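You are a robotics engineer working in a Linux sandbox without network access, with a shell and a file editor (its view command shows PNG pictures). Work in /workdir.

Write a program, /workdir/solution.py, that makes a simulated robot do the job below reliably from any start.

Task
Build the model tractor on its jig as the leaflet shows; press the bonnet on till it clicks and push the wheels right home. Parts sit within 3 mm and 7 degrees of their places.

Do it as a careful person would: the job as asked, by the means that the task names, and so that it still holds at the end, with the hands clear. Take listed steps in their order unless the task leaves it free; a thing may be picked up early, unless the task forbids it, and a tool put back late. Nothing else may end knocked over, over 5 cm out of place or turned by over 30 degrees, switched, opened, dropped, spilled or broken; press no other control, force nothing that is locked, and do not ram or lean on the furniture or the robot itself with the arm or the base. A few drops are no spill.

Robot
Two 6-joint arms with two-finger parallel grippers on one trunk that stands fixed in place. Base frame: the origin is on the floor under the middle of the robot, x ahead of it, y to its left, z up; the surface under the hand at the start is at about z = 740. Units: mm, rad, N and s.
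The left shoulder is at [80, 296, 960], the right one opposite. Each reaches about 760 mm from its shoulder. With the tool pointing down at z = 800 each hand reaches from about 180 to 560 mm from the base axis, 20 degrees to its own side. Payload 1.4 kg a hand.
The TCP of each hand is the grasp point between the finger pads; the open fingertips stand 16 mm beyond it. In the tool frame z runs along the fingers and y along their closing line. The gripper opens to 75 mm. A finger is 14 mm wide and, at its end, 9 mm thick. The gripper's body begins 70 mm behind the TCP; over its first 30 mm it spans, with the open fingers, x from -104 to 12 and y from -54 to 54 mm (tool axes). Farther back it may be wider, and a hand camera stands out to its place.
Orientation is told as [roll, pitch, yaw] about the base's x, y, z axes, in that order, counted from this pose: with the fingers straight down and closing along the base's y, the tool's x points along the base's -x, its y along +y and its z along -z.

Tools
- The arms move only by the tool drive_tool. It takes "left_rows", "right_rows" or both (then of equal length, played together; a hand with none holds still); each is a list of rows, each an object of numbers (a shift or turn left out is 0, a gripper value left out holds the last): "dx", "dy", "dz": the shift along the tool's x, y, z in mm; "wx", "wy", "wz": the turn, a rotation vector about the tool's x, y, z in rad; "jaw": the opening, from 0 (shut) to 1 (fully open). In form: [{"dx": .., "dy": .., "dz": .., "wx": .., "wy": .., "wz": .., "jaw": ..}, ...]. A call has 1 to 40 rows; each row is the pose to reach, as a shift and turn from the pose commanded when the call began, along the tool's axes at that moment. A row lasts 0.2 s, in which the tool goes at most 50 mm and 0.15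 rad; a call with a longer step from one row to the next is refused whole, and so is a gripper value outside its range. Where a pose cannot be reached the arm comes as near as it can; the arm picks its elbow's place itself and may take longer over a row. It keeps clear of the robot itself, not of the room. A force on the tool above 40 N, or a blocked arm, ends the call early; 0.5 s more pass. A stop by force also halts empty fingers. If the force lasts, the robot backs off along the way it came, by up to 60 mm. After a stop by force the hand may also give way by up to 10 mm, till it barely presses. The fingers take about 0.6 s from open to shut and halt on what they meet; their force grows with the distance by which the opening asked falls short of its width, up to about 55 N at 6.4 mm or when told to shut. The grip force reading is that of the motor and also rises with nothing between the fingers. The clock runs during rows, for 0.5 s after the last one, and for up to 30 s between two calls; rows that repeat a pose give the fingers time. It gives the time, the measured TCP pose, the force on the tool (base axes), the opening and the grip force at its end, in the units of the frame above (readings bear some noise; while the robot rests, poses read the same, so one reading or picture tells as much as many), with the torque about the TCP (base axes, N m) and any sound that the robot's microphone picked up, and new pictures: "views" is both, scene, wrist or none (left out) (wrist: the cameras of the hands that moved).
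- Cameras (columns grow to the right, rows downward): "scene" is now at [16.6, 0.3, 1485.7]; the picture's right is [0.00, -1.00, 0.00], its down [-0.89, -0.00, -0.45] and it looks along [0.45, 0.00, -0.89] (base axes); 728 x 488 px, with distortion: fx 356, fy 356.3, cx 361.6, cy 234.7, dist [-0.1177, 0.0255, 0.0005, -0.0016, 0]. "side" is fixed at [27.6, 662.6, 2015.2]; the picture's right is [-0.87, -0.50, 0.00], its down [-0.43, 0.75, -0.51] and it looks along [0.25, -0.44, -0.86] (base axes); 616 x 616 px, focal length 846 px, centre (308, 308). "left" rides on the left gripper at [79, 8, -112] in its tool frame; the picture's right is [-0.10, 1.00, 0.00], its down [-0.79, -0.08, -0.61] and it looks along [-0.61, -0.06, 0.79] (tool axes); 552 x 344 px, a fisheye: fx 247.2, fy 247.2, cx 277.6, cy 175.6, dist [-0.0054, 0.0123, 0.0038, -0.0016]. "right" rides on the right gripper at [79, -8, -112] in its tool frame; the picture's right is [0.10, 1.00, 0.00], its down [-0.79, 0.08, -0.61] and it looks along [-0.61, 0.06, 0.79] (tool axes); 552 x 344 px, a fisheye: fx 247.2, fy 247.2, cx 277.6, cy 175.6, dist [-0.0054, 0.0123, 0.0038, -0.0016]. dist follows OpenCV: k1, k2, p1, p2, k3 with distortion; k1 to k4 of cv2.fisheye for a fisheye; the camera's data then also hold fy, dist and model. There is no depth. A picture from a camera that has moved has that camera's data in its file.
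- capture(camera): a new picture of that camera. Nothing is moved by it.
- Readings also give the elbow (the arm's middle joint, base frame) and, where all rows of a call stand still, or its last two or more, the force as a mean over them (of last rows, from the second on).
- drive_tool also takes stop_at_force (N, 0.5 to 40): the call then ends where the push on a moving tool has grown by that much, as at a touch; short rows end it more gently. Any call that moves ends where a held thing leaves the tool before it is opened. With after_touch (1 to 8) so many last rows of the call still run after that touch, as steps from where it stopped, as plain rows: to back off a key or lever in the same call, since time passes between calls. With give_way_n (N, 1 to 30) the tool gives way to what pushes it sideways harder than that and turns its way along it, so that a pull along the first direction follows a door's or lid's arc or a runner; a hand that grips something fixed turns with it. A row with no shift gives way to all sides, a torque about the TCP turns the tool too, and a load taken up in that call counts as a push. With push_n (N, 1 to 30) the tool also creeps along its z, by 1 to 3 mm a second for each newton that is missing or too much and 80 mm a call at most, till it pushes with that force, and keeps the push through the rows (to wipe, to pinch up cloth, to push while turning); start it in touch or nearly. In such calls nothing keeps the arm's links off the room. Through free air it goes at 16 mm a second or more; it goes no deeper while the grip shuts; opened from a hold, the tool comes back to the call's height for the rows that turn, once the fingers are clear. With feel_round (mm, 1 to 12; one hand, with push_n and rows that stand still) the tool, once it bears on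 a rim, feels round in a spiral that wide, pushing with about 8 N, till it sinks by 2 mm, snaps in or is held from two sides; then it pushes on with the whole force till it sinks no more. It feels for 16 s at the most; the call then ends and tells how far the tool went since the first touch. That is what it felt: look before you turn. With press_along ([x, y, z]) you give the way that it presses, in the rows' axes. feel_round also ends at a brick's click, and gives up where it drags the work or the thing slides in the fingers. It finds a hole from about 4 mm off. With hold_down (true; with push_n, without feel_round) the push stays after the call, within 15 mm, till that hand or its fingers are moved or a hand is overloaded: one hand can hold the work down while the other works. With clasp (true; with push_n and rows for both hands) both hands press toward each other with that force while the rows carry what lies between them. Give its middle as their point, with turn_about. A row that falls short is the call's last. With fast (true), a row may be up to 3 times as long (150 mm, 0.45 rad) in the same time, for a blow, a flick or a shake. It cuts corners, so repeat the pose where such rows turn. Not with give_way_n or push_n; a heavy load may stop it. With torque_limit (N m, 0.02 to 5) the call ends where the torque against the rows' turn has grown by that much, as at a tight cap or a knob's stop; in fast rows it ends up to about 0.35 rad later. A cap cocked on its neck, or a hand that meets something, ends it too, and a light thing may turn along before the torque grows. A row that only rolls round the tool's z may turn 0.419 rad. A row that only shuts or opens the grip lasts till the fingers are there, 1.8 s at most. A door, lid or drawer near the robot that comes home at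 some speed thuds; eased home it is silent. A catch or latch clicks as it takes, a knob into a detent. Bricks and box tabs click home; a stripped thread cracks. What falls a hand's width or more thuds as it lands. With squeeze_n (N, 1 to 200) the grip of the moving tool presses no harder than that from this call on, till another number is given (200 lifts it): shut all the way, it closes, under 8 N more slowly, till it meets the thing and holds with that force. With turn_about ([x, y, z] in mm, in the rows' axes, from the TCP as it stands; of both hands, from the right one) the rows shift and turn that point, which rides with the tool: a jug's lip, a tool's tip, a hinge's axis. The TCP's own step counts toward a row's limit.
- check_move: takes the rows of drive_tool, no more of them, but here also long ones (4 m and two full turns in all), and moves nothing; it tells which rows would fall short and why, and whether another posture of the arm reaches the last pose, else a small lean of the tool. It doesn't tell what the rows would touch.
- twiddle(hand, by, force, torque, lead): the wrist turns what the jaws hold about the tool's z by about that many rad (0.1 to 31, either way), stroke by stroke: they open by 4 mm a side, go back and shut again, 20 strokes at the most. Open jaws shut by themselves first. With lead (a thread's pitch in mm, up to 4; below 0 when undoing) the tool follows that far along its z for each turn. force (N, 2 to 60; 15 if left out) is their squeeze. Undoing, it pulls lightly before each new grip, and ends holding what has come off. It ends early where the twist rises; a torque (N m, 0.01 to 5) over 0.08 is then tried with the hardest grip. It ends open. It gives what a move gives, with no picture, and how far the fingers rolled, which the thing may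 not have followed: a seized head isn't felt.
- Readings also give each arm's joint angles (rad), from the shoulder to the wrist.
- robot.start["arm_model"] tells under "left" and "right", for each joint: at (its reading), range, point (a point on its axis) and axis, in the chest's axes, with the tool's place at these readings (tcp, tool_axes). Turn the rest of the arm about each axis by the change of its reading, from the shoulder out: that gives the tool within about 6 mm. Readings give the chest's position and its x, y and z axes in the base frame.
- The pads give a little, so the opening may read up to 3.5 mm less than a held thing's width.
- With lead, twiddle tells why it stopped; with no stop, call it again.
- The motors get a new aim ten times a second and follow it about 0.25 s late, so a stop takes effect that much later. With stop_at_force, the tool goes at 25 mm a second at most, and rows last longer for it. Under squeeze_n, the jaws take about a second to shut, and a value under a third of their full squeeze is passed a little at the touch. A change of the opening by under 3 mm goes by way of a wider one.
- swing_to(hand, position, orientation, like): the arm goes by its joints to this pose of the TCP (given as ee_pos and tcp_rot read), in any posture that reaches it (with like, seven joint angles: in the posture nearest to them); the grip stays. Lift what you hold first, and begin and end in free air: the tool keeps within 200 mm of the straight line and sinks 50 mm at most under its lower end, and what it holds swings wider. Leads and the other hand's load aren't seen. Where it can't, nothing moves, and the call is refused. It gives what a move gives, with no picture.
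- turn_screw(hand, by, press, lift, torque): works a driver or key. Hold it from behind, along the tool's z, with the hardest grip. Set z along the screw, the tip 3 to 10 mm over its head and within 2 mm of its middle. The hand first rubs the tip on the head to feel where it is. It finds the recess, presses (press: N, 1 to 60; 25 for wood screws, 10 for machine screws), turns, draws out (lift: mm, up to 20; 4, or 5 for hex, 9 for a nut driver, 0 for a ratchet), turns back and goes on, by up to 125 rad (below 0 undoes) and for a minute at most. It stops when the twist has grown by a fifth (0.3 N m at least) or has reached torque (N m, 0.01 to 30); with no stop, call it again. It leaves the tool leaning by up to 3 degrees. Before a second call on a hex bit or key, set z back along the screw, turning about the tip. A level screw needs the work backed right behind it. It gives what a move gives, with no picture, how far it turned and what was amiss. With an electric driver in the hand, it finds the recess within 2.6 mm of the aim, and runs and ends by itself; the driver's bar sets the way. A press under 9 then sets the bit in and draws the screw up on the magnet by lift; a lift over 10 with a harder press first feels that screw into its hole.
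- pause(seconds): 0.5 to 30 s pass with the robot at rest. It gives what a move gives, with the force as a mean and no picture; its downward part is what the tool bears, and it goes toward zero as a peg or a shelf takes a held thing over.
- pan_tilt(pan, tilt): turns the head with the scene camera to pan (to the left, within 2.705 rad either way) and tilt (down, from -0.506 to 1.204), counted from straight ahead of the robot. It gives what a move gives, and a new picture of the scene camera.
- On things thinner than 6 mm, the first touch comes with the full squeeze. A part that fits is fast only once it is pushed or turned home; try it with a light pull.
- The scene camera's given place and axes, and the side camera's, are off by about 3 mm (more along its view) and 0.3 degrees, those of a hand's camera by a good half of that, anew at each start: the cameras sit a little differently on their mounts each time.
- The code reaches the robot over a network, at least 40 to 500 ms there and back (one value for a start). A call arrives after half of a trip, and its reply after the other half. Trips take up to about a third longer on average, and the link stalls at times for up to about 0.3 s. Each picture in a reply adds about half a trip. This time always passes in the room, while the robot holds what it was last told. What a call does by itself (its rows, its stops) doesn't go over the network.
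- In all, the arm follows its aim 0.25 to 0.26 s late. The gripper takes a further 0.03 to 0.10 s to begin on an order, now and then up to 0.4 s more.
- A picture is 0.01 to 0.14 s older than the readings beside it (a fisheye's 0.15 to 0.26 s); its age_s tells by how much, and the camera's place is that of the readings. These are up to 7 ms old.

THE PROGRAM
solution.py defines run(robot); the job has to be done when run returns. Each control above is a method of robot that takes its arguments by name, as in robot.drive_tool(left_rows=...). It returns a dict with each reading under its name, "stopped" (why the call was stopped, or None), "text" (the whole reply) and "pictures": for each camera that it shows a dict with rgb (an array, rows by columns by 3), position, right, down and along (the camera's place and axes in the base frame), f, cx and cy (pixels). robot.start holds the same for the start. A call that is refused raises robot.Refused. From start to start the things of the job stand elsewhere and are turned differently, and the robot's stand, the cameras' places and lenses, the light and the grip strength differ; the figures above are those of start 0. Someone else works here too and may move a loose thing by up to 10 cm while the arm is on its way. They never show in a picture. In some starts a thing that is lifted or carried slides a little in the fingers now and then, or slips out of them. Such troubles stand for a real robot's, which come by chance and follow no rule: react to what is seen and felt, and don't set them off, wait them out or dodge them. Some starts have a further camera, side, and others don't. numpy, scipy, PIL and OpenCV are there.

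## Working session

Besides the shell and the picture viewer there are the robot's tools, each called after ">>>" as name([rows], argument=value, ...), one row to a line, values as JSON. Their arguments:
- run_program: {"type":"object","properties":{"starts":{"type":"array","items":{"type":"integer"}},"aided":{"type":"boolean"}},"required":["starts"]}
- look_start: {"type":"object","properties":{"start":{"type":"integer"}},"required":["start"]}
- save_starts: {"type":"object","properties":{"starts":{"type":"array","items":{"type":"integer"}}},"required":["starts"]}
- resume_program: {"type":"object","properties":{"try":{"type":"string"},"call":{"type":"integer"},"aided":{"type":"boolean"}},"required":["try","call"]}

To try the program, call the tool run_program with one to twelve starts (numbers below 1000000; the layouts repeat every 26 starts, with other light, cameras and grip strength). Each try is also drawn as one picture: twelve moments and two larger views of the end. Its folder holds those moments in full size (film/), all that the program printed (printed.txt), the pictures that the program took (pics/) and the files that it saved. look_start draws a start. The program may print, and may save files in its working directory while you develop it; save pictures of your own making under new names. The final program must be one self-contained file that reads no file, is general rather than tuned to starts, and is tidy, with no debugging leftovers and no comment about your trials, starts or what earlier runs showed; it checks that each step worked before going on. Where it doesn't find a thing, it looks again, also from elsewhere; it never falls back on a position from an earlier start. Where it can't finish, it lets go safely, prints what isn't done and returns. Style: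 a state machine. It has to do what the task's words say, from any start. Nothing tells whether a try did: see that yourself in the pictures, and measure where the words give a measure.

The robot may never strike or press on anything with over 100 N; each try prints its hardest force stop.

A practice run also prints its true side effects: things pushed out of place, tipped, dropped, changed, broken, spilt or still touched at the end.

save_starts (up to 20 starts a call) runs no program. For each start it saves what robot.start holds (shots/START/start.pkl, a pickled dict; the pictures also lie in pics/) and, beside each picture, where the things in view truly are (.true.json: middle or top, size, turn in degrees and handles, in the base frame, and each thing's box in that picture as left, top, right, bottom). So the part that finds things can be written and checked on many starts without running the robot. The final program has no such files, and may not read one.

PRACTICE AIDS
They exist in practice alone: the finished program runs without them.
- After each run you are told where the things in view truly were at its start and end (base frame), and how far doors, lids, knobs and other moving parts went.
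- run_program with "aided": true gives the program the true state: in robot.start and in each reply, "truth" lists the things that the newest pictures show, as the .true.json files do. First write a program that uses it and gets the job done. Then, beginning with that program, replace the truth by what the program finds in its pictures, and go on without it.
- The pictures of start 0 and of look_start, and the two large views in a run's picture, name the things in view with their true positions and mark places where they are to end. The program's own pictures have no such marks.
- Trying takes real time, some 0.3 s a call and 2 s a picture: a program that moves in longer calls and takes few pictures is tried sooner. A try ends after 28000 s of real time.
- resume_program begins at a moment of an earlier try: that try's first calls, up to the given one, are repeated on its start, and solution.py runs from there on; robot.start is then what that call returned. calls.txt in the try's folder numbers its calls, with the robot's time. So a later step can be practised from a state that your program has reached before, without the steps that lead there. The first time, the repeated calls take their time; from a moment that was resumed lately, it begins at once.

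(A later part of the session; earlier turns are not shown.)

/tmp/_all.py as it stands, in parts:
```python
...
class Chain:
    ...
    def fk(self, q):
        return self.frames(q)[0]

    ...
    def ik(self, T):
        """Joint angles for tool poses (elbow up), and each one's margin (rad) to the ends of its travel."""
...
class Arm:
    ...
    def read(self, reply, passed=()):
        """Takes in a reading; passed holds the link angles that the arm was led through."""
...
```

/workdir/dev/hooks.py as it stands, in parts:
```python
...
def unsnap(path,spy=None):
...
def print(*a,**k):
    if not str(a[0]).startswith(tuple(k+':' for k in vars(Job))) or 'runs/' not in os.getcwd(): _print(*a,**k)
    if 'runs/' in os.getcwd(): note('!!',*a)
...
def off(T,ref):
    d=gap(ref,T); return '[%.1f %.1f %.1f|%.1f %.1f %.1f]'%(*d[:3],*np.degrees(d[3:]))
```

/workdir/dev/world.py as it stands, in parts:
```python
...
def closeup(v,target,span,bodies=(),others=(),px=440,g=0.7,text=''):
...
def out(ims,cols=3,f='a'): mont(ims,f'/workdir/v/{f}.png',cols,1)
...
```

```bash
cd /workdir; ls runs/033_start8/*.pkl | sed -n '14,40p' | xargs -n1 basename | tr '\n' ' '; cat dev/world.py | head -60; cat src/20_kinematics.py
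```

```text
snap_0087_plan.pkl snap_0087_take.pkl snap_0098_insert.pkl snap_0098_plan.pkl snap_0104_enter.pkl snap_0112_push_home.pkl snap_0124_release.pkl snap_0130_choose.pkl snap_0130_tick_off.pkl snap_0135_examine.pkl snap_0141_plan.pkl snap_0141_take.pkl snap_0148_recover.pkl snap_0152_choose.pkl snap_0155_examine.pkl snap_0161_plan.pkl snap_0161_take.pkl snap_0175_insert.pkl snap_0175_plan.pkl snap_0182_enter.pkl snap_0194_push_home.pkl snap_0206_recover.pkl snap_0217_insert.pkl snap_0217_plan.pkl snap_0223_enter.pkl snap_0233_recover.pkl snap_0244_plan.pkl exec(open('/workdir/dev/lib.py').read())
import inspect
def use(*fs):
    for f in fs: exec(compile(open('/workdir/dev/'+f).read(),f,'exec'),inspect.stack()[1].frame.f_globals)
use('hooks.py')
def fake_cell(s):
    st=pickle.load(open(f'/workdir/shots/{s}/start.pkl','rb')); c=Cell(SimpleNamespace(start=st)); B=board_true(s); c.set_board(B)
    for a in c.arms: a.q=a.home.copy()
    c.things=[c.chassis]
    for t in truths(s%26):
        if t['name'] in NAMES and 'chassis' not in t['name']: c.things.append(Thing(*from_truth(t,B)))
    return c
def closeup(v,target,span,bodies=(),others=(),px=440,g=0.7,text=''):
    z=np.asarray(target,float)-v.eye; dist=norm(z); z=unit(z); x=unit(np.cross(z,EZ if z[2]>-0.97 else EX)); R=np.stack([x,np.cross(z,x),z],1); f=px*dist/span; q=(np.arange(px)-px/2+0.5)/f
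    uv=v.lens.project(np.stack([*np.meshgrid(q,q),np.ones((px,px))],-1)@R.T@v.cam[:3,:3]).astype(np.float32)
    im=gam(cv2.remap(v.rgb,uv,None,cv2.INTER_LANCZOS4)[:,:,::-1].copy(),g)
    for k,(sh,T) in enumerate(bodies):
        E=sh.edges; eye=apply(inv(T),v.eye); d=E.p-eye; a,b=(E.n1*unit(d)).sum(1),(E.n2*unit(d)).sum(1)
        i=np.nonzero((a*b<0)|(E.sharp&(np.maximum(a,b)<-0.12)))[0]; i=i[v.sees(apply(T,E.p[i]),[o for o in others if o[0] is not sh])]; i=i[sh.hits(eye,unit(d[i]))[0]>size(d[i])-0.8]
        cc=(apply(T,E.p[i])-v.eye)@R
        for p in cc[:,:2]/cc[:,2:]*f+px/2-0.5: cv2.circle(im,(int(p[0]*8),int(p[1]*8)),7,[(0,255,0),(255,0,255),(0,255,255),(255,128,0)][k%4],-1,cv2.LINE_AA,3)
    cv2.putText(im,text or '%.0f'%dist,(5,15),0,0.45,(0,255,255)); return im
def out(ims,cols=3,f='a'): mont(ims,f'/workdir/v/{f}.png',cols,1)
def surveys(run='020'):
    return {int(f.split('start')[1].split('/')[0]):unsnap(f) for f in sorted(glob.glob(f'/workdir/runs/{run}_start*/snap*survey.pkl'))}
def relocated(run='020'):
    S=surveys(run); f=f'/workdir/dev/cams{run}.pkl'
    if not os.path.exists(f):
        D={}
        for s,c in S.items():
            for a in c.arms:
                vs=[(i,v) for i,v in enumerate(c.views) if v.arm is a and v.trust==1]; k=Calibration(a.chain,a.mount,c.board)
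                for (i,v),(q,sl,cam,w) in zip(vs,a.calibration.samples):
                    r=locate_camera(v.rgb,v.lens,k.camera(q,sl)[0],k.spread(q,sl))
                    if r: k.learn(q,sl,*r); D[s,i]=k.camera(q,sl)[0]
                D[s,a.side]=(k.terms,k.doubt,k.samples,k.rest)
        pickle.dump(D,open(f,'wb'))
    D=pickle.load(open(f,'rb'))
    for s,c in S.items():
        for a in c.arms: k=a.calibration; k.terms,k.doubt,k.samples,k.rest=D[s,a.side]
        for v in c.views+[c.head_view]: v.balance=white_balance(v.rgb,np.ones(3))
        v.cam=Grid(v.rgb,v.lens).settle(shifted(v.cam,-5*EZ),(3,2.5,2,2,1.5,1.5,1.5,1.2,1.2))[0]; v.eye=v.cam[:3,3]
        for i,v in enumerate(c.views):
            if (s,i) in D: M=D[s,i]@inv(v.cam); v.cam=D[s,i]; v.eye=v.cam[:3,3]; n=0 if v.arm.side=='left' else 9; v.robot=[(sh,M@T if n<=j<n+9 else T) for j,(sh,T) in enumerate(v.robot)]
            else: v.trust=0.05
    return S
def versus(kind,T,tr,B):
    c=apply(T,CENTRE[kind])-(np.array(tr['centre'])-B[:3,3]); tilt=np.degrees(np.arccos(np.clip(T[2,2],-1,1))); yaw=np.degrees(np.arctan2(-T[1,1],-T[0,1]))
    per={'engine':180,'radiator':180,'steering wheel':120,'exhaust':1e-3}.get(kind,360)
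    return c,tilt-tr.get('tilt',0),(yaw-tr['yaw']+per/2)%per-per/2
def loose(c): return [(t,tr) for t,tr in zip(c.things[1:],[t for t in c.truth if t['name'] in NAMES and 'chassis' not in t['name']])]
def outline(im,lens,cam,bodies,col=(0,255,0),s=1.0,off=(0,0)):
    for sh,T in bodies:
        for v,_ in sh.solids:
            p=apply(inv(cam)@T,v)
            if p[:,2].min()<5: continue
            uv=((lens.project(p)-off+0.5)*s-0.5)
            cv2.polylines(im,[(cv2.convexHull(uv.astype(np.float32))*8).astype(np.int32)],True,col,1,cv2.LINE_AA,3)
def job_of(run,start,name='end'):
    return unsnap(f'/workdir/runs/{run}_start{start}/snap_*{name}.pkl')[0]
# ----------------------------------------------------------------------------------------------
# Kinematics of one arm (base frame)
# ----------------------------------------------------------------------------------------------
JOINTS = [0, 1, 3, 4, 5, 6]


def read_pose(reply, side):
    return pose(reply[side + '_ee_pos'], Rotation.from_euler('xyz', reply[side + '_tcp_rot']).as_matrix() @ TOOL_DOWN)


def cross_matrix(a):
    return np.array([[0, -a[2], a[1]], [a[2], 0, -a[0]], [-a[1], a[0], 0]])


def angle_about(axis, u, v):
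    """The turn about the axis that takes u nearest to v."""
    return np.arctan2(np.cross(u, v) @ axis, (u * v).sum(-1) - (u @ axis) * (v @ axis))


def swung(axis, angle, v):
    c, s = np.cos(angle)[..., None], np.sin(angle)[..., None]
    return v * c + np.cross(axis, v) * s + axis * np.asarray(v @ axis)[..., None] * (1 - c)


class Chain:
    """Forward and inverse kinematics; joint angles may come in batches."""

    def __init__(self, start, side):
        model = start['arm_model'][side]
        chest = pose(start['chest position'], np.array(start['chest axes'], float).T)
        self.at = np.array(model['at'])[JOINTS]
        self.lo, self.hi = np.array(model['range'])[JOINTS].T
        self.axes = unit(np.array(model['axis'])[JOINTS] @ chest[:3, :3].T)
        self.points = apply(chest, np.array(model['point'])[JOINTS])
        self.tool = chest @ pose(model['tcp'], Rotation.from_matrix(np.array(model['tool_axes']).T).as_matrix())
        self.K = [cross_matrix(a) for a in self.axes]

    def frames(self, q):
        """Tool poses, and the joints' axes and points."""
        q = np.asarray(q, float)
        R, p = np.broadcast_to(np.eye(3), q.shape[:-1] + (3, 3)), np.zeros(q.shape[:-1] + (3,))
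        axes, points = [], []
        for i, K in enumerate(self.K):
            axes.append(R @ self.axes[i])
            points.append(R @ self.points[i] + p)
            a = (q[..., i] - self.at[i])[..., None, None]
            R = R @ (np.eye(3) + np.sin(a) * K + (1 - np.cos(a)) * (K @ K))
            p = points[-1] - R @ self.points[i]
        T = np.zeros(q.shape[:-1] + (4, 4))
        T[..., :3, :3], T[..., :3, 3], T[..., 3, 3] = R @ self.tool[:3, :3], R @ self.tool[:3, 3] + p, 1
        return T, np.stack(axes, -2), np.stack(points, -2)

    def fk(self, q):
        return self.frames(q)[0]

    def fk_jacobian(self, q):
        T, axes, points = self.frames(q)
        J = np.concatenate([np.cross(axes, T[..., None, :3, 3] - points), axes], -1)
        return T, np.swapaxes(J, -1, -2)

    def polish(self, goal, q, rounds=4):
        """Newton steps toward one tool pose."""
        for _ in range(rounds):
            T, J = self.fk_jacobian(q)
            q = q + np.linalg.solve(J, gap(T, goal))
        return q

    def ik(self, T):
        """Joint angles for tool poses (elbow up), and each one's margin (rad) to the ends of its travel."""
        a, P = self.axes, self.points
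        wrist = P[5] + a[5] * np.dot(P[4] - P[5], a[5])
        W = T[..., :3, :3] @ apply(inv(self.tool), wrist) + T[..., :3, 3]
        d0 = angle_about(a[0], wrist - P[0], W - P[0])
        W = P[0] + swung(a[0], -d0, W - P[0])
        roll = swung(a[0], -d0, T[..., :3, :3] @ (self.tool[:3, :3].T @ a[5]))
        side = swung(a[0], -d0, T[..., :3, :3] @ (self.tool[:3, :3].T @ a[4]))
        lean = np.cross(a[4], a[5]) @ a[1]
        d4 = np.sign(lean) * (np.arcsin(np.clip(roll @ a[1], -1, 1)) - np.arcsin(a[5] @ a[1]))
        pitch = angle_about(a[1], swung(a[4], d4, a[5]), roll)
        d5 = angle_about(a[5], a[4], swung(a[4], -d4, swung(a[1], -pitch, side)))
        flat = np.eye(3) - np.outer(a[1], a[1])
        reach = (W - swung(a[1], pitch, wrist - P[3]) - P[1]) @ flat
        upper, fore = (P[2] - P[1]) @ flat, (P[3] - P[2]) @ flat
        cosine = ((reach ** 2).sum(-1) - upper @ upper - fore @ fore) / (2 * size(upper) * size(fore))
        bend = np.arccos(np.clip(cosine, -1, 1))
        d2 = bend - angle_about(a[1], upper, fore)
        d1 = angle_about(a[1], upper + swung(a[1], d2, fore), reach)
        q = self.at + np.stack([d0, d1, d2, pitch - d1 - d2, d4, d5], -1)
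        middle = (self.lo + self.hi) / 2
        q = (q - middle + np.pi) % (2 * np.pi) - np.pi + middle
        margin = np.minimum(np.minimum(q - self.lo, self.hi - q).min(-1), 0.5 * (bend - 0.25))
        return q, np.minimum(margin, np.minimum(1 - cosine, 1 + cosine) * 20)
```

View /workdir/runs/033_start8/film.png

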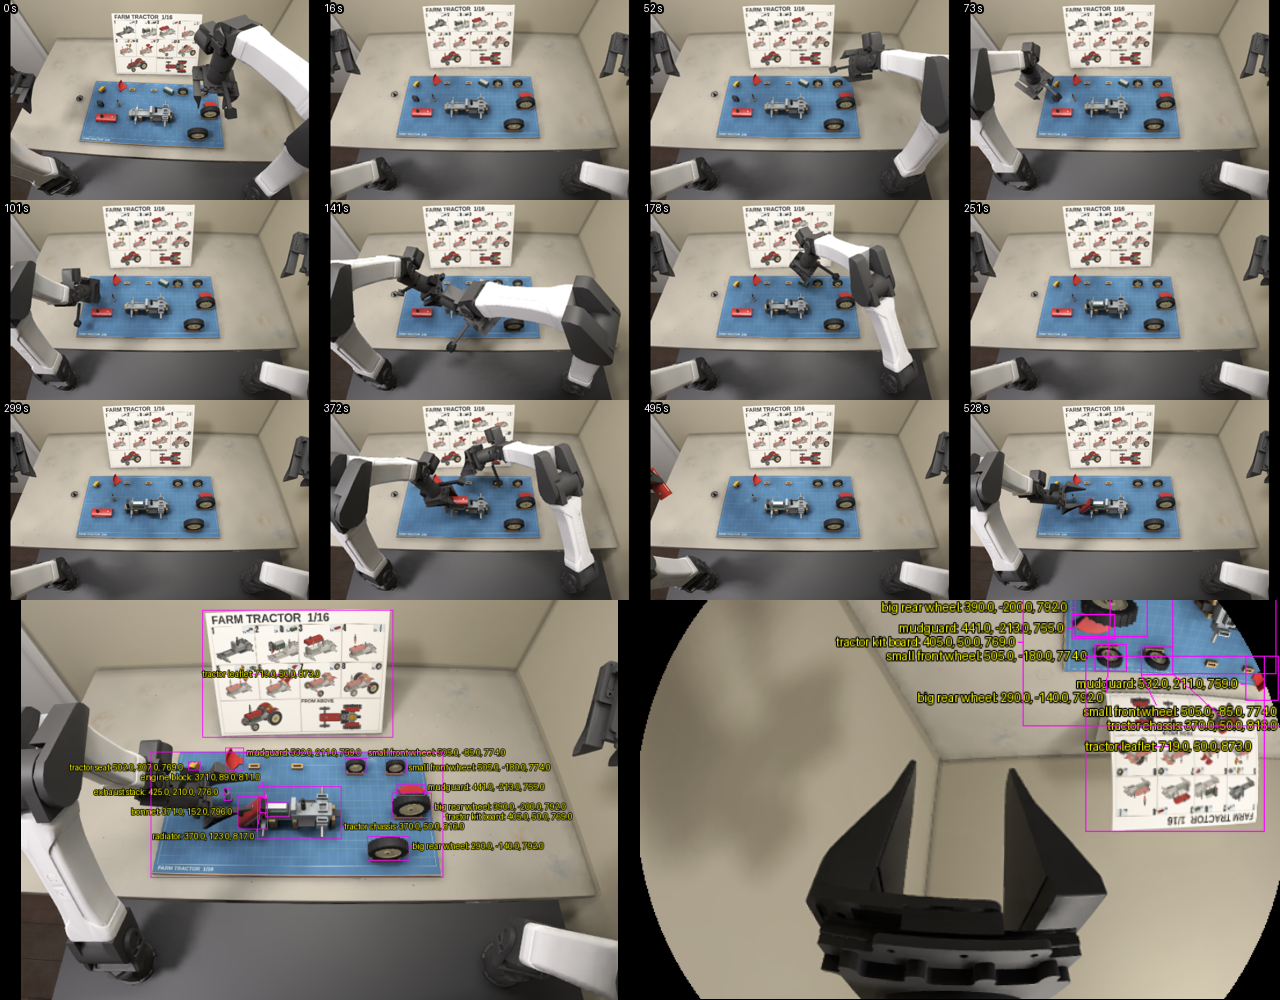

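```bash
cd /workdir; cat > dev/a1.py <<'E'
exec(open('/workdir/dev/world.py').read())
import sys
np.set_printoptions(precision=2)
run,start=sys.argv[1].split(':')
for f in sorted(glob.glob(f'/workdir/runs/{run}_start{start}/snap_*.pkl')):
    n=int(f.split('snap_')[1][:4])
    if not int(sys.argv[2])<=n<=int(sys.argv[3]): continue
    job=unsnap(f)[0]
    for a in job.cell.arms:
        if len(sys.argv)>4 and a.side!=sys.argv[4]: continue
        print(os.path.basename(f)[5:-4].ljust(16),a.side[0],a.q,off(a.command,a.chain.fk(a.q)),(a.chain.ik(a.command)[0]-a.q)*1000//1)
print(a.chain.lo,a.chain.hi)
E
OMP_NUM_THREADS=1 python3 dev/a1.py 033:8 141 262 left; grep -n ">>" runs/033_start8/log.txt | cut -c1-330
```

```text
0141_plan        l [0.04 0.25 2.33 0.01 1.43 1.09] [-3.4 -3.1 -6.4|-0.6 0.6 -0.1] [  5.  15.  12. -19.  -8.   7.]
0141_take        l [0.04 0.25 2.33 0.01 1.43 1.09] [-3.4 -3.1 -6.4|-0.6 0.6 -0.1] [  5.  15.  12. -19.  -8.   7.]
0148_recover     l [ 0.29  0.49  2.16  0.51  1.56 -1.3 ] [-0.0 -0.0 -0.0|-0.0 0.0 0.0] [0. 0. 0. 0. 0. 0.]
0152_choose      l [ 0.29  0.37  2.12  0.68  1.55 -1.3 ] [6.8 -2.2 8.4|-0.8 -1.0 0.3] [ -5. -15. -24.  16.  -9.   0.]
0155_examine     l [-0.28 -0.29  1.56  1.33  1.57 -0.  ] [-3.8 1.9 6.4|0.2 -0.7 1.0] [-11.  -9. -20.  15.   3.   6.]
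0161_plan        l [0.17 0.28 2.2  0.3  1.4  0.23] [1.3 -1.8 4.0|-0.2 -1.3 0.5] [  5. -22.  14. -19.   5.  13.]
0161_take        l [0.17 0.28 2.2  0.3  1.4  0.23] [1.3 -1.8 4.0|-0.2 -1.3 0.5] [  5. -22.  14. -19.   5.  13.]
0175_insert      l [-0.2   0.47  2.18  0.59  1.22  1.33] [8.1 1.3 8.6|0.4 -1.4 0.1] [  1. -22. -19.  13.   1.   3.]
0175_plan        l [-0.2   0.47  2.18  0.59  1.22  1.33] [8.1 1.3 8.6|0.4 -1.4 0.1] [  1. -22. -19.  13.   1.   3.]
0182_enter       l [0.31 0.32 2.01 0.74 1.2  1.87] [-2.1 -0.3 2.7|0.6 -0.1 0.4] [  8. -17.   4.   7.  12.  14.]
0194_push_home   l [0.3  0.38 2.07 0.6  1.18 1.85] [-3.8 0.8 -7.2|0.6 1.2 -0.1] [ 2. 17.  4.  0.  3.  0.]
0206_recover     l [0.34 0.38 2.02 0.6  1.28 1.89] [-60.1 105.1 -105.6|32.4 10.9 0.4] [-11. 194. 108.  66. 469.  12.]
0217_insert      l [-0.75 -0.16  1.63  1.3   1.04 -0.25] [-5.2 -46.0 37.2|21.9 5.4 -0.3] [ 454. -131.  -91.   44.  541.  234.]
0217_plan        l [-0.75 -0.16  1.63  1.3   1.04 -0.25] [-5.2 -46.0 37.2|21.9 5.4 -0.3] [ 454. -131.  -91.   44.  541.  234.]
0223_enter       l [0.26 0.22 1.92 0.75 0.94 1.85] [-20.9 21.2 -96.1|21.1 6.4 0.5] [ 78. 131.  50.  14. 327.  42.]
0233_recover     l [0.41 0.43 1.92 0.68 1.24 1.96] [-39.9 65.3 -105.4|23.1 7.0 0.5] [ 18. 192.  90. -13. 316.  35.]
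0244_plan        l [-0.75 -0.17  1.64  1.3   1.05 -0.25] [-5.1 -45.1 38.2|21.8 5.4 -0.2] [ 451. -125.  -98.   51.  539.  231.]
0244_put_down    l [-0.75 -0.17  1.64  1.3   1.05 -0.25] [-5.1 -45.1 38.2|21.8 5.4 -0.2] [ 451. -125.  -98.   51.  539.  231.]
0254_choose      l [-0.05  0.53  2.29  0.12  0.47  1.57] [-27.8 45.1 -56.2|19.4 5.6 -0.2] [ -87.   -6.    9.  222.  338. -199.]
0254_recover     l [-0.05  0.53  2.29  0.12  0.47  1.57] [-27.8 45.1 -56.2|19.4 5.6 -0.2] [ -87.   -6.    9.  222.  338. -199.]
0255_choose      l [-0.05  0.53  2.29  0.12  0.47  1.57] [-27.8 45.1 -56.2|19.4 5.6 -0.2] [ -87.   -6.    9.  222.  338. -199.]
0255_recover     l [-0.05  0.53  2.29  0.12  0.47  1.57] [-27.8 45.1 -56.2|19.4 5.6 -0.2] [ -87.   -6.    9.  222.  338. -199.]
0256_choose      l [-0.05  0.53  2.29  0.12  0.47  1.57] [-27.8 45.1 -56.2|19.4 5.6 -0.2] [ -87.   -6.    9.  222.  338. -199.]
0256_recover     l [-0.05  0.53  2.29  0.12  0.47  1.57] [-27.8 45.1 -56.2|19.4 5.6 -0.2] [ -87.   -6.    9.  222.  338. -199.]
0257_choose      l [-0.05  0.53  2.29  0.12  0.47  1.57] [-27.8 45.1 -56.2|19.4 5.6 -0.2] [ -87.   -6.    9.  222.  338. -199.]
0257_recover     l [-0.05  0.53  2.29  0.12  0.47  1.57] [-27.8 45.1 -56.2|19.4 5.6 -0.2] [ -87.   -6.    9.  222.  338. -199.]
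0258_choose      l [-0.05  0.53  2.29  0.12  0.47  1.57] [-27.8 45.1 -56.2|19.4 5.6 -0.2] [ -87.   -6.    9.  222.  338. -199.]
0258_recover     l [-0.05  0.53  2.29  0.12  0.47  1.57] [-27.8 45.1 -56.2|19.4 5.6 -0.2] [ -87.   -6.    9.  222.  338. -199.]
0259_choose      l [-0.05  0.53  2.29  0.12  0.47  1.57] [-27.8 45.1 -56.2|19.4 5.6 -0.2] [ -87.   -6.    9.  222.  338. -199.]
0259_recover     l [-0.05  0.53  2.29  0.12  0.47  1.57] [-27.8 45.1 -56.2|19.4 5.6 -0.2] [ -87.   -6.    9.  222.  338. -199.]
0260_choose      l [-0.05  0.53  2.29  0.12  0.47  1.57] [-27.8 45.1 -56.2|19.4 5.6 -0.2] [ -87.   -6.    9.  222.  338. -199.]
0260_recover     l [-0.05  0.53  2.29  0.12  0.47  1.57] [-27.8 45.1 -56.2|19.4 5.6 -0.2] [ -87.   -6.    9.  222.  338. -199.]
0261_choose      l [-0.05  0.53  2.29  0.12  0.47  1.57] [-27.8 45.1 -56.2|19.4 5.6 -0.2] [ -87.   -6.    9.  222.  338. -199.]
0261_give_up     l [-0.05  0.53  2.29  0.12  0.47  1.57] [-27.8 45.1 -56.2|19.4 5.6 -0.2] [ -87.   -6.    9.  222.  338. -199.]
0262_choose      l [-0.05  0.53  2.29  0.12  0.47  1.57] [-27.8 45.1 -56.2|19.4 5.6 -0.2] [ -87.   -6.    9.  222.  338. -199.]
0262_recover     l [-0.05  0.53  2.29  0.12  0.47  1.57] [-27.8 45.1 -56.2|19.4 5.6 -0.2] [ -87.   -6.    9.  222.  338. -199.]
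[-2.58 -1.54  0.03 -1.54  0.03 -2.06] [3.02 2.06 3.05 1.54 3.11 2.06]
71:   >> 148 stops so far: 1, the hardest at 40 N | stopped in row 1 (left hand): the force on the tool passed its limit at 40 N (the readings are from after the stop); the commanded pose is now the measured one
74:   >> 150 stops so far: 1, the hardest at 40 N
```

```bash
cd /workdir; grep -rh "joints allow" runs/*/printed.txt runs/*/log.txt 2>/dev/null | cut -c1-260 | sed 's/[0-9.]\+/N/g' | sort | uniq -c | sort -rn | head; cat src/47_slots.py; sed -n 1,140p src/70_plan.py
```

```text
      1 left joints allow a turn about the tool's z of: [N, -N]
# ----------------------------------------------------------------------------------------------
# The leaflet's steps
# ----------------------------------------------------------------------------------------------
def slot(name, place, depth, forces=(5, 8, 11), way_out=EZ, nose=0.0, on='chassis', clicks=False, covered=False):
    """Where a part belongs on what carries it, how deep it goes in, the pushes to try, the way that it comes out,
    and how far its leading face lies from its origin."""
    return SimpleNamespace(name=name, kind=name.split(',')[0], place=place, depth=depth, forces=forces,
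                           way_out=np.asarray(way_out, float), nose=nose, on=on, clicks=clicks, covered=covered)


SIDES = ((1, 'right'), (-1, 'left'))
AXLE_PUSHES = (3, 3.5, 4)  # a harder push from the side would shove the chassis off its jig
SLOTS = [
    slot('radiator', pose((0, 80.9, 45.9)), 5.8, covered=True),
    slot('engine', pose((0, 39.8, 45.9)), 4.9, covered=True),
    slot('bonnet', pose((0, 44.8, 71.9)), 14, (14, 22, 31), clicks=True),
    slot('exhaust', pose((0, 17.1, 22.0)), 9.6, on='bonnet'),
    slot('seat', pose((0, -56, 63.7)), 9.0),
    slot('steering wheel', pose((0, -16, 93.9)), 11.3),
    *[slot(f'mudguard, {side}', spin(EZ, 90 - 90 * s, (28 * s, -55, 58.7)), 10.0) for s, side in SIDES],
    *[slot(f'front wheel, {side}', pose((40.2 * s, 70, 32)), 16.4, AXLE_PUSHES, s * EX, 6.5) for s, side in SIDES],
    *[slot(f'rear wheel, {side}', pose((47 * s, -55, 50)), 24.2, AXLE_PUSHES, s * EX, 10.9) for s, side in SIDES],
]
# ----------------------------------------------------------------------------------------------
# Grasps, and the order of grasps that takes a part from where it is to its slot
# ----------------------------------------------------------------------------------------------
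def roof_pinch(degrees, x, line, width, price):
    """A pinch on a mudguard's roof, at some angle from its top."""
    R = spin(EX, degrees)[:3, :3]
    return R @ (x, 0, 48.4 if line is EZ else 45) - 9 * EZ, R @ line, width, price


# Where the pads may meet a part: the point between them, the closing line, the width, and a price.
PINCHES = {
    'engine': [((0, 0, 18), EX, 21.8, 0), ((0, 10, 18), EX, 21.8, 0.3), ((0, 0, 14), EY, 47.6, 0.2),
               ((0, 0, 15.1), EZ, 30.2, 0.4)],
    'radiator': [((0, 0, 29), EX, 23.8, 0), ((0, 0, 31), EY, 11.7, 0.2), ((0, 0, 20), EX, 23.8, 0.2),
                 ((0, 0, 9), EY, 11.7, 0.4)],
    'bonnet': [((0, y, 11), EX, 36.2, abs(y) / 50) for y in (0, -18, 18)],
    'exhaust': [((0, 0, 27), EX, 11.6, 0), ((0, 0, 17), EX, 11.6, 0.4)],
    'seat': [((0, -7, 23), EX, 27.1, 0), ((0, -11.5, 31), EY, 4.8, 0.8), ((0, -1, 19), EY, 25.4, 1.5),
             ((0, -11.5, 32), EX, 26.6, 0.8), ((0, 0, 7), EX, 13.7, 0.3), ((0, 0, 7), EY, 13.7, 0.3)],
    'steering wheel': [((0, 0, 9.7), swung(EZ, deg(a), EX), 33.8, 0) for a in (0, 15, 30, 45)],
    'mudguard': [((7.4, 0, 28), EY, 63.8, 0.5), ((12, 0, 28), EY, 63.8, 0.8), ((0, 0, 10), EX, 3.6, 0.3)]
    + [roof_pinch(a, 7.4, EX, 18.4, 0.2 + abs(a) / 60) for a in (0, -25, 25)]
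    + [roof_pinch(a, 11, EZ, 3.0, 0.4) for a in range(-33, 34, 11)],
    'front wheel': [((0, 0, 0), EY, 47.0, 0), ((0, 0, 16), EX, 11.9, 0.2)],
    'rear wheel': [((0, 0, 32), EX, 20.5, 0), ((0, 0, 35.5), EX, 20.5, 0.5), ((0, 0, 37.5), EX, 20.5, 1.0)],
}
BACK_OFF, DESCENT = 42.0, 45.0
LIFT, HOVERS = 25.0, (21.0, 17.0, 13.0)
SPARE_TO_TAKE, SPARE_TO_LEAVE, SPARED_IF_TIGHT = 14.0, 8.0, 7.0
REGRASP_PRICE = 3.0
LEANS = pose(9 * EZ) @ spin(EX, np.array([0, -9, 9, -18, 18])) @ pose(-9 * EZ)


def open_for(width, spare=SPARE_TO_TAKE):
    return np.minimum(width + spare, FULL_OPENING)


@lru_cache
def grasps(kind):
    """Tool poses in the part's frame that hold it, with their widths and prices."""
    rows = []
    for point, line, width, price in PINCHES[kind]:
        for angle, y in product(range(0, 360, 5), (line, -line)):
            fingers = swung(line, deg(angle), unit(np.cross(line, EY if abs(line[0]) > 0.99 else EX)))
            depth, extra = (11, 0.4) if angle % 10 else (6, 0)
            rows.append((pose(point - depth * fingers, np.stack([np.cross(y, fingers), y, fingers], 1)), width, price + extra))
    tools, widths, prices = map(np.array, zip(*rows))
    part = Obstacles([(SHAPES[kind], pose())])
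    good = np.ones(len(tools), bool)
    for back, opening, room in ((0, widths + 1, -1.2), (2, open_for(widths), 2.5), (BACK_OFF, 0, 3)):
        good &= part.distance(hand_bodies(backed(tools, back), opening), 6.0) > room
    return SimpleNamespace(tools=tools[good], widths=widths[good], prices=prices[good])


def backed(tools, distance=BACK_OFF):
    return tools @ pose(-distance * EZ)


def squeeze_for(kind, width):
    """Squeezed hard between two thin edges, a part may roll out of the fingers."""
    return 20 if (kind, width) in (('mudguard', 63.8), ('seat', 25.4)) else 200


def shortfall(value, good, least, stretch=1e-9):
    """A price that grows to 1 as a value falls from good to least, and steeply for a last stretch below that."""
    price = (np.maximum(good - value, 0) / (good - least)) ** 2 + 4 * np.maximum(least - value, 0) / stretch
    return np.where(value < least - stretch, np.inf, price)


class Choices:
    """What each grasp costs an arm with a part at some sites, for each turn that leaves the part as it is
    and each lean of the hand that the closing fingers would even out.

    The prices begin as lower bounds; the room round the hand is checked only at sites that are asked about."""

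    def __init__(self, cell, arm, thing, sites, some, way_out, spare, overshoot, leans):
        self.cell, self.arm, self.obstacles = cell, arm, Obstacles(cell.bodies(thing))
        self.way_out, self.way_on = way_out, -overshoot * unit(way_out)
        turns = symmetries(thing.kind)
        self.places, self.leans = sites[:, None] @ np.tile(turns, (len(leans), 1, 1)), np.repeat(leans, len(turns), 0)
        self.some, self.openings = some, open_for(some.widths, np.array([[spare], [spare - SPARED_IF_TIGHT]]))
        self.prices = np.full(self.places.shape[:2] + some.widths.shape, np.inf)
        self.tight = np.zeros(self.prices.shape, np.int8)
        which = np.nonzero(self.places[:, :, 2, :3] @ some.tools[:, :3, 2].T < 0.2)
        tools = self.tools(*which)
        near = arm.chain.ik(cell.board @ tools)[1] > 0
        which, tools = tuple(index[near] for index in which), tools[near]
        if len(tools):
            ground = ground_distance(corners(hand_bodies(tools, self.openings[0, which[2]], FINGER, PALM))).min(-1)
            uneven = np.abs(self.leans[which[1], 1, 2]) * (some.widths[which[2]] + 15)
            self.prices[which] = (shortfall(ground, 3.0, -0.5, 1.5) + 3 * shortfall(-uneven, 0, -9) ** 0.5
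                                  + 0.8 * np.maximum(tools[:, 2, 2] + 0.7, 0) + arm.dislike(tools))
        self.exact, self.least = np.isinf(self.prices), self.prices.min(1)

    def tools(self, site, turns, grasp):
        return self.places[site, turns] @ self.some.tools[grasp] @ self.leans[turns]

    def step(self, kind, site, grasp):
        best = self.prices[site, :, grasp].argmin()
        return SimpleNamespace(kind=kind, arm=self.arm, place=self.places[site, best], lean=self.leans[best],
                               grasp=self.some.tools[grasp], width=self.some.widths[grasp],
                               opening=self.openings[self.tight[site, best, grasp], grasp])

    def crowding(self, tools, openings, grace, stretch):
        """A price for the nearness of other things to the hand, as it comes and goes."""
        prices = np.zeros(len(tools))
        for passed in (tools, backed(tools, BACK_OFF / 2), backed(tools), shifted(tools, self.way_out)):
            good = np.isfinite(prices)
            room = self.obstacles.distance(hand_bodies(passed[good], openings[good]), 9.0)
            prices[good] += shortfall(room + grace[good], 9.0, 0.5, stretch) / 2
        return prices

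    def check(self, site):
        """Makes the least prices at a site exact; tells whether any was not."""
        prices, exact = self.prices[site], self.exact[site]
        for rounds in count():
            which = np.nonzero(~exact[prices.argmin(0), np.arange(prices.shape[1])])[0]
            if len(which) == 0:
                self.least[site] = prices.min(0)
                return rounds > 0
            turns = prices[:, which].argmin(0)
            tools, openings = self.tools(site, turns, which), self.openings[0, which]
            ends = np.stack([tools, backed(tools), shifted(tools, self.way_out), shifted(tools, self.way_on)])
            links, margin = self.arm.links_for(ends, 1)
            bulk = corners(self.arm.limbs(links[:3], ends[:3]) + [(PALM_HULL, ends[:3])])
            whole = np.concatenate([bulk, corners(hand_bodies(ends[:3], openings)[:2])], -2)
            grace = 1.5 * np.isinf(self.some.prices[which])
            extra = shortfall(margin.min(0) + grace / 75, 0.2, 0.05, 0.025)
            extra += shortfall(ground_distance(bulk).min((0, 2)) + grace, 15, 5, 4)
            extra += shortfall(furniture_distance(whole).min((0, 2)) + grace, 25, 1, 2)
            extra += shortfall(self.arm.trunk_room(links[[1, 2]], openings).min(0) + 2 * grace, 30, 6, 3)
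            crowding = np.full(len(which), np.inf)
            for tight, stretch in enumerate((0.1, 2.3)):
                rest = np.isfinite(extra) & np.isinf(crowding)
                crowding[rest] = 2.5 * tight + self.crowding(tools[rest], self.openings[tight, which[rest]], grace[rest], stretch)
                self.tight[site, turns[rest], which[rest]] = tight
            prices[turns, which] += extra + crowding
            exact[turns, which] = True
```

```bash
cd /workdir; cat dev/e3.py; cat dev/pr.py; python3 dev/pr.py bonnet 033 032 | cut -c1-200 | head -50; sed -n 1,70p runs/033_start8/log.txt | grep -A6 "radiator" | cut -c1-170 | tail -32
```

```text
exec(open('/workdir/dev/world.py').read())
ims=[]
for f in sys.argv[2:]:
    job=unsnap(f'/workdir/runs/{sys.argv[1]}/snap_{f}*.pkl')[0]; c=job.cell; p=job.part; base=c.thing(job.todo[0].on)
    for v in c.views[-2:]:
        ims.append(closeup(v,job.fitting.nose(p.pose),60,[p.body,base.body],c.bodies(),px=420)); ims.append(closeup(v,job.fitting.nose(p.pose),60,[],c.bodies(),px=420))
out(ims,4)
import sys,glob,re
for d in sorted(sum((glob.glob(f'/workdir/runs/{r}_start*') for r in sys.argv[2:]),[])):
    cur='';o={}
    for l in open(d+'/log.txt'):
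        m=re.match(r'\[(\d+)\] (\w+) ?(.*)',l)
        if m: cur=m[3]
        if re.search(sys.argv[1],cur):
            m=re.match(r'  pressed (\d+) \[(.*?)\|.*?\] (\S+)',l)
            if m: o.setdefault(cur,[]).append(f'{m[1]}N[{m[2]}]')
            m=re.match(r'  seating .*?\[(.*?)\|',l)
            if m: o.setdefault(cur,[]).append(f'S[{m[1]}]')
    for k,v in o.items(): print(d.split('/')[-1].replace('_start',':'),''.join(w[0] for w in k.split()),*v[:6])
032:10 b 14N[-0.1 0.4 0.2] S[0.1 0.5 0.3]
032:18 b 14N[-0.2 0.0 -0.2] S[0.1 0.1 -0.0]
032:19 b 14N[0.1 0.2 0.0] S[0.2 0.2 0.1]
032:23 b 14N[0.7 0.5 0.2] S[0.1 0.0 0.1]
032:24 b 14N[-0.3 -0.1 -0.4] S[-0.0 -0.1 -0.4]
032:25 b 14N[-0.1 4.1 -3.7]
032:3 b 14N[0.0 -0.1 -0.4] S[-0.1 -0.2 -0.1]
032:6 b 14N[0.7 0.4 1.6] 22N[-0.3 0.6 0.4] S[6.3 2.1 7.5] S[0.2 -0.2 0.1]
033:11 b 14N[-8.4 -3.9 3.2] 14N[0.2 0.1 -0.5] S[-0.1 0.1 -0.4]
033:12 b 14N[0.1 0.1 -0.2] S[0.3 -0.0 -0.1]
033:13 b 14N[0.0 0.3 0.0] S[0.2 0.1 -0.0]
033:14 b 14N[0.1 0.1 -0.1] S[0.2 -0.2 -0.0]
033:25 b 14N[-0.1 0.3 0.1] S[-0.3 0.5 -0.1]
033:4 b 14N[0.3 -0.1 -0.1] S[0.4 -0.6 -0.5]
033:5 b 14N[0.3 0.2 -0.0] S[0.3 0.3 0.0]
033:7 b 14N[-0.1 0.8 -0.5] S[0.2 -0.3 0.7] 14N[-0.0 -1.5 -0.5] S[0.2 0.2 0.1]
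033:8 b 14N[-0.1 0.9 5.2] 22N[0.2 3.2 5.3] 31N[18.0 -6.6 14.9]
033:9 b 14N[0.3 0.6 0.1] S[0.3 0.2 0.2]
holder exhaust 0.45
--
[34] choose radiator
  board [-0.  0.] -0.01
[35] examine radiator
  identify radiator radiator q0.80 e0.68 (50.2 244.9 0.0|-0.3 -0.1 79.5)
  identify seat seat q0.86 e0.70 (133.1 257.6 0.1|-0.1 -0.3 -29.2)
  plan 0.0 take/left insert/left
[41] take radiator
  refit (-0.2 -0.9 -0.2|-0.3 -0.0 0.2) 0.58 154 pics/057_left.png
  reach [-2.5 -1.2 -1. ] [-0.3  0.2 -0.4]
  reach [-0.1 -0.4  0.3] [ 0.2 -0.1  0.1]
  width 22.7 of 23.8 (-1.0 0.8 0.9|0.1 -0.3 0.0)
  grip (-0.4 -2.9 -1.4|0.4 -0.2 0.0) [61.1 62.4 45.1 61.1] 138 pics/067_left.png
  plan 0.0 insert/left
[52] insert radiator
  grip (0.0 2.7 1.2|0.4 0.1 -0.1) [65.8 65.8 52.4 65.6] 207 pics/076_right.png
[58] enter radiator
  hover [1.0 -1.5 12.3|0.4 -0.4 0.3] 0.64 bias [ 0.6 -1.6  1.2] [ 0.1 -0.5  0.4] base 0.65 (0.1 -0.0 0.1|0.0 -0.0 -0.2) 2
  peck [ 0.  0. -0.] -3.7 [-0.5 -1.  -0. ] [-0.5 -1.0 2.1|0.1 0.2 -0.6] 0.64 0.64 pics/085_right.png
[66] push_home radiator
  pressed 5 [-0.4 -0.9 0.2|0.1 -0.3 -0.1] 0.65 [2.7, -1.0, 0.6] base (0.2 0.3 0.1|-0.0 -0.0 0.2) pics/090_right.png
[70] release radiator
  leaves 26.0 0.0 [12.2 12.2 12.3 12.3 12.7 15.4 19.6 22. ]
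  seating radiator [-0.4 0.2 -0.2|-0.4 -0.2 -0.1] 0.74 243 pics/097_right.png
[76] tick_off radiator
   truth chassis [370.0, 51.0, 816.0] -89.0 0
[76] choose engine
  board [-0.  0.] -0.02
[81] examine engine
  identify engine engine q0.54 e0.69 (141.3 -67.7 0.2|0.3 -0.3 150.2)
  plan 0.2 take/right insert/right
```

```bash
cd /workdir; ls runs/033_start8/pics | sed -n '220,246p' | grep png | tr '\n' ' '; cat > dev/a2.py <<'E'
exec(open('/workdir/dev/world.py').read())
# close-ups of the last N views of a snapshot: RUN_startS SNAP N x y z span
job=unsnap(f'/workdir/runs/{sys.argv[1]}/snap_{sys.argv[2]}*.pkl')[0]; c=job.cell
ims=[closeup(v,np.array(sys.argv[4:7],float),float(sys.argv[7]),[],[],px=400,text=str(i)) for i,v in enumerate(c.views[-int(sys.argv[3]):])]
out(ims,4)
E
OMP_NUM_THREADS=1 python3 dev/a2.py 033_start8 0206 12 0 50 80 150
```

```text
(no output)
```

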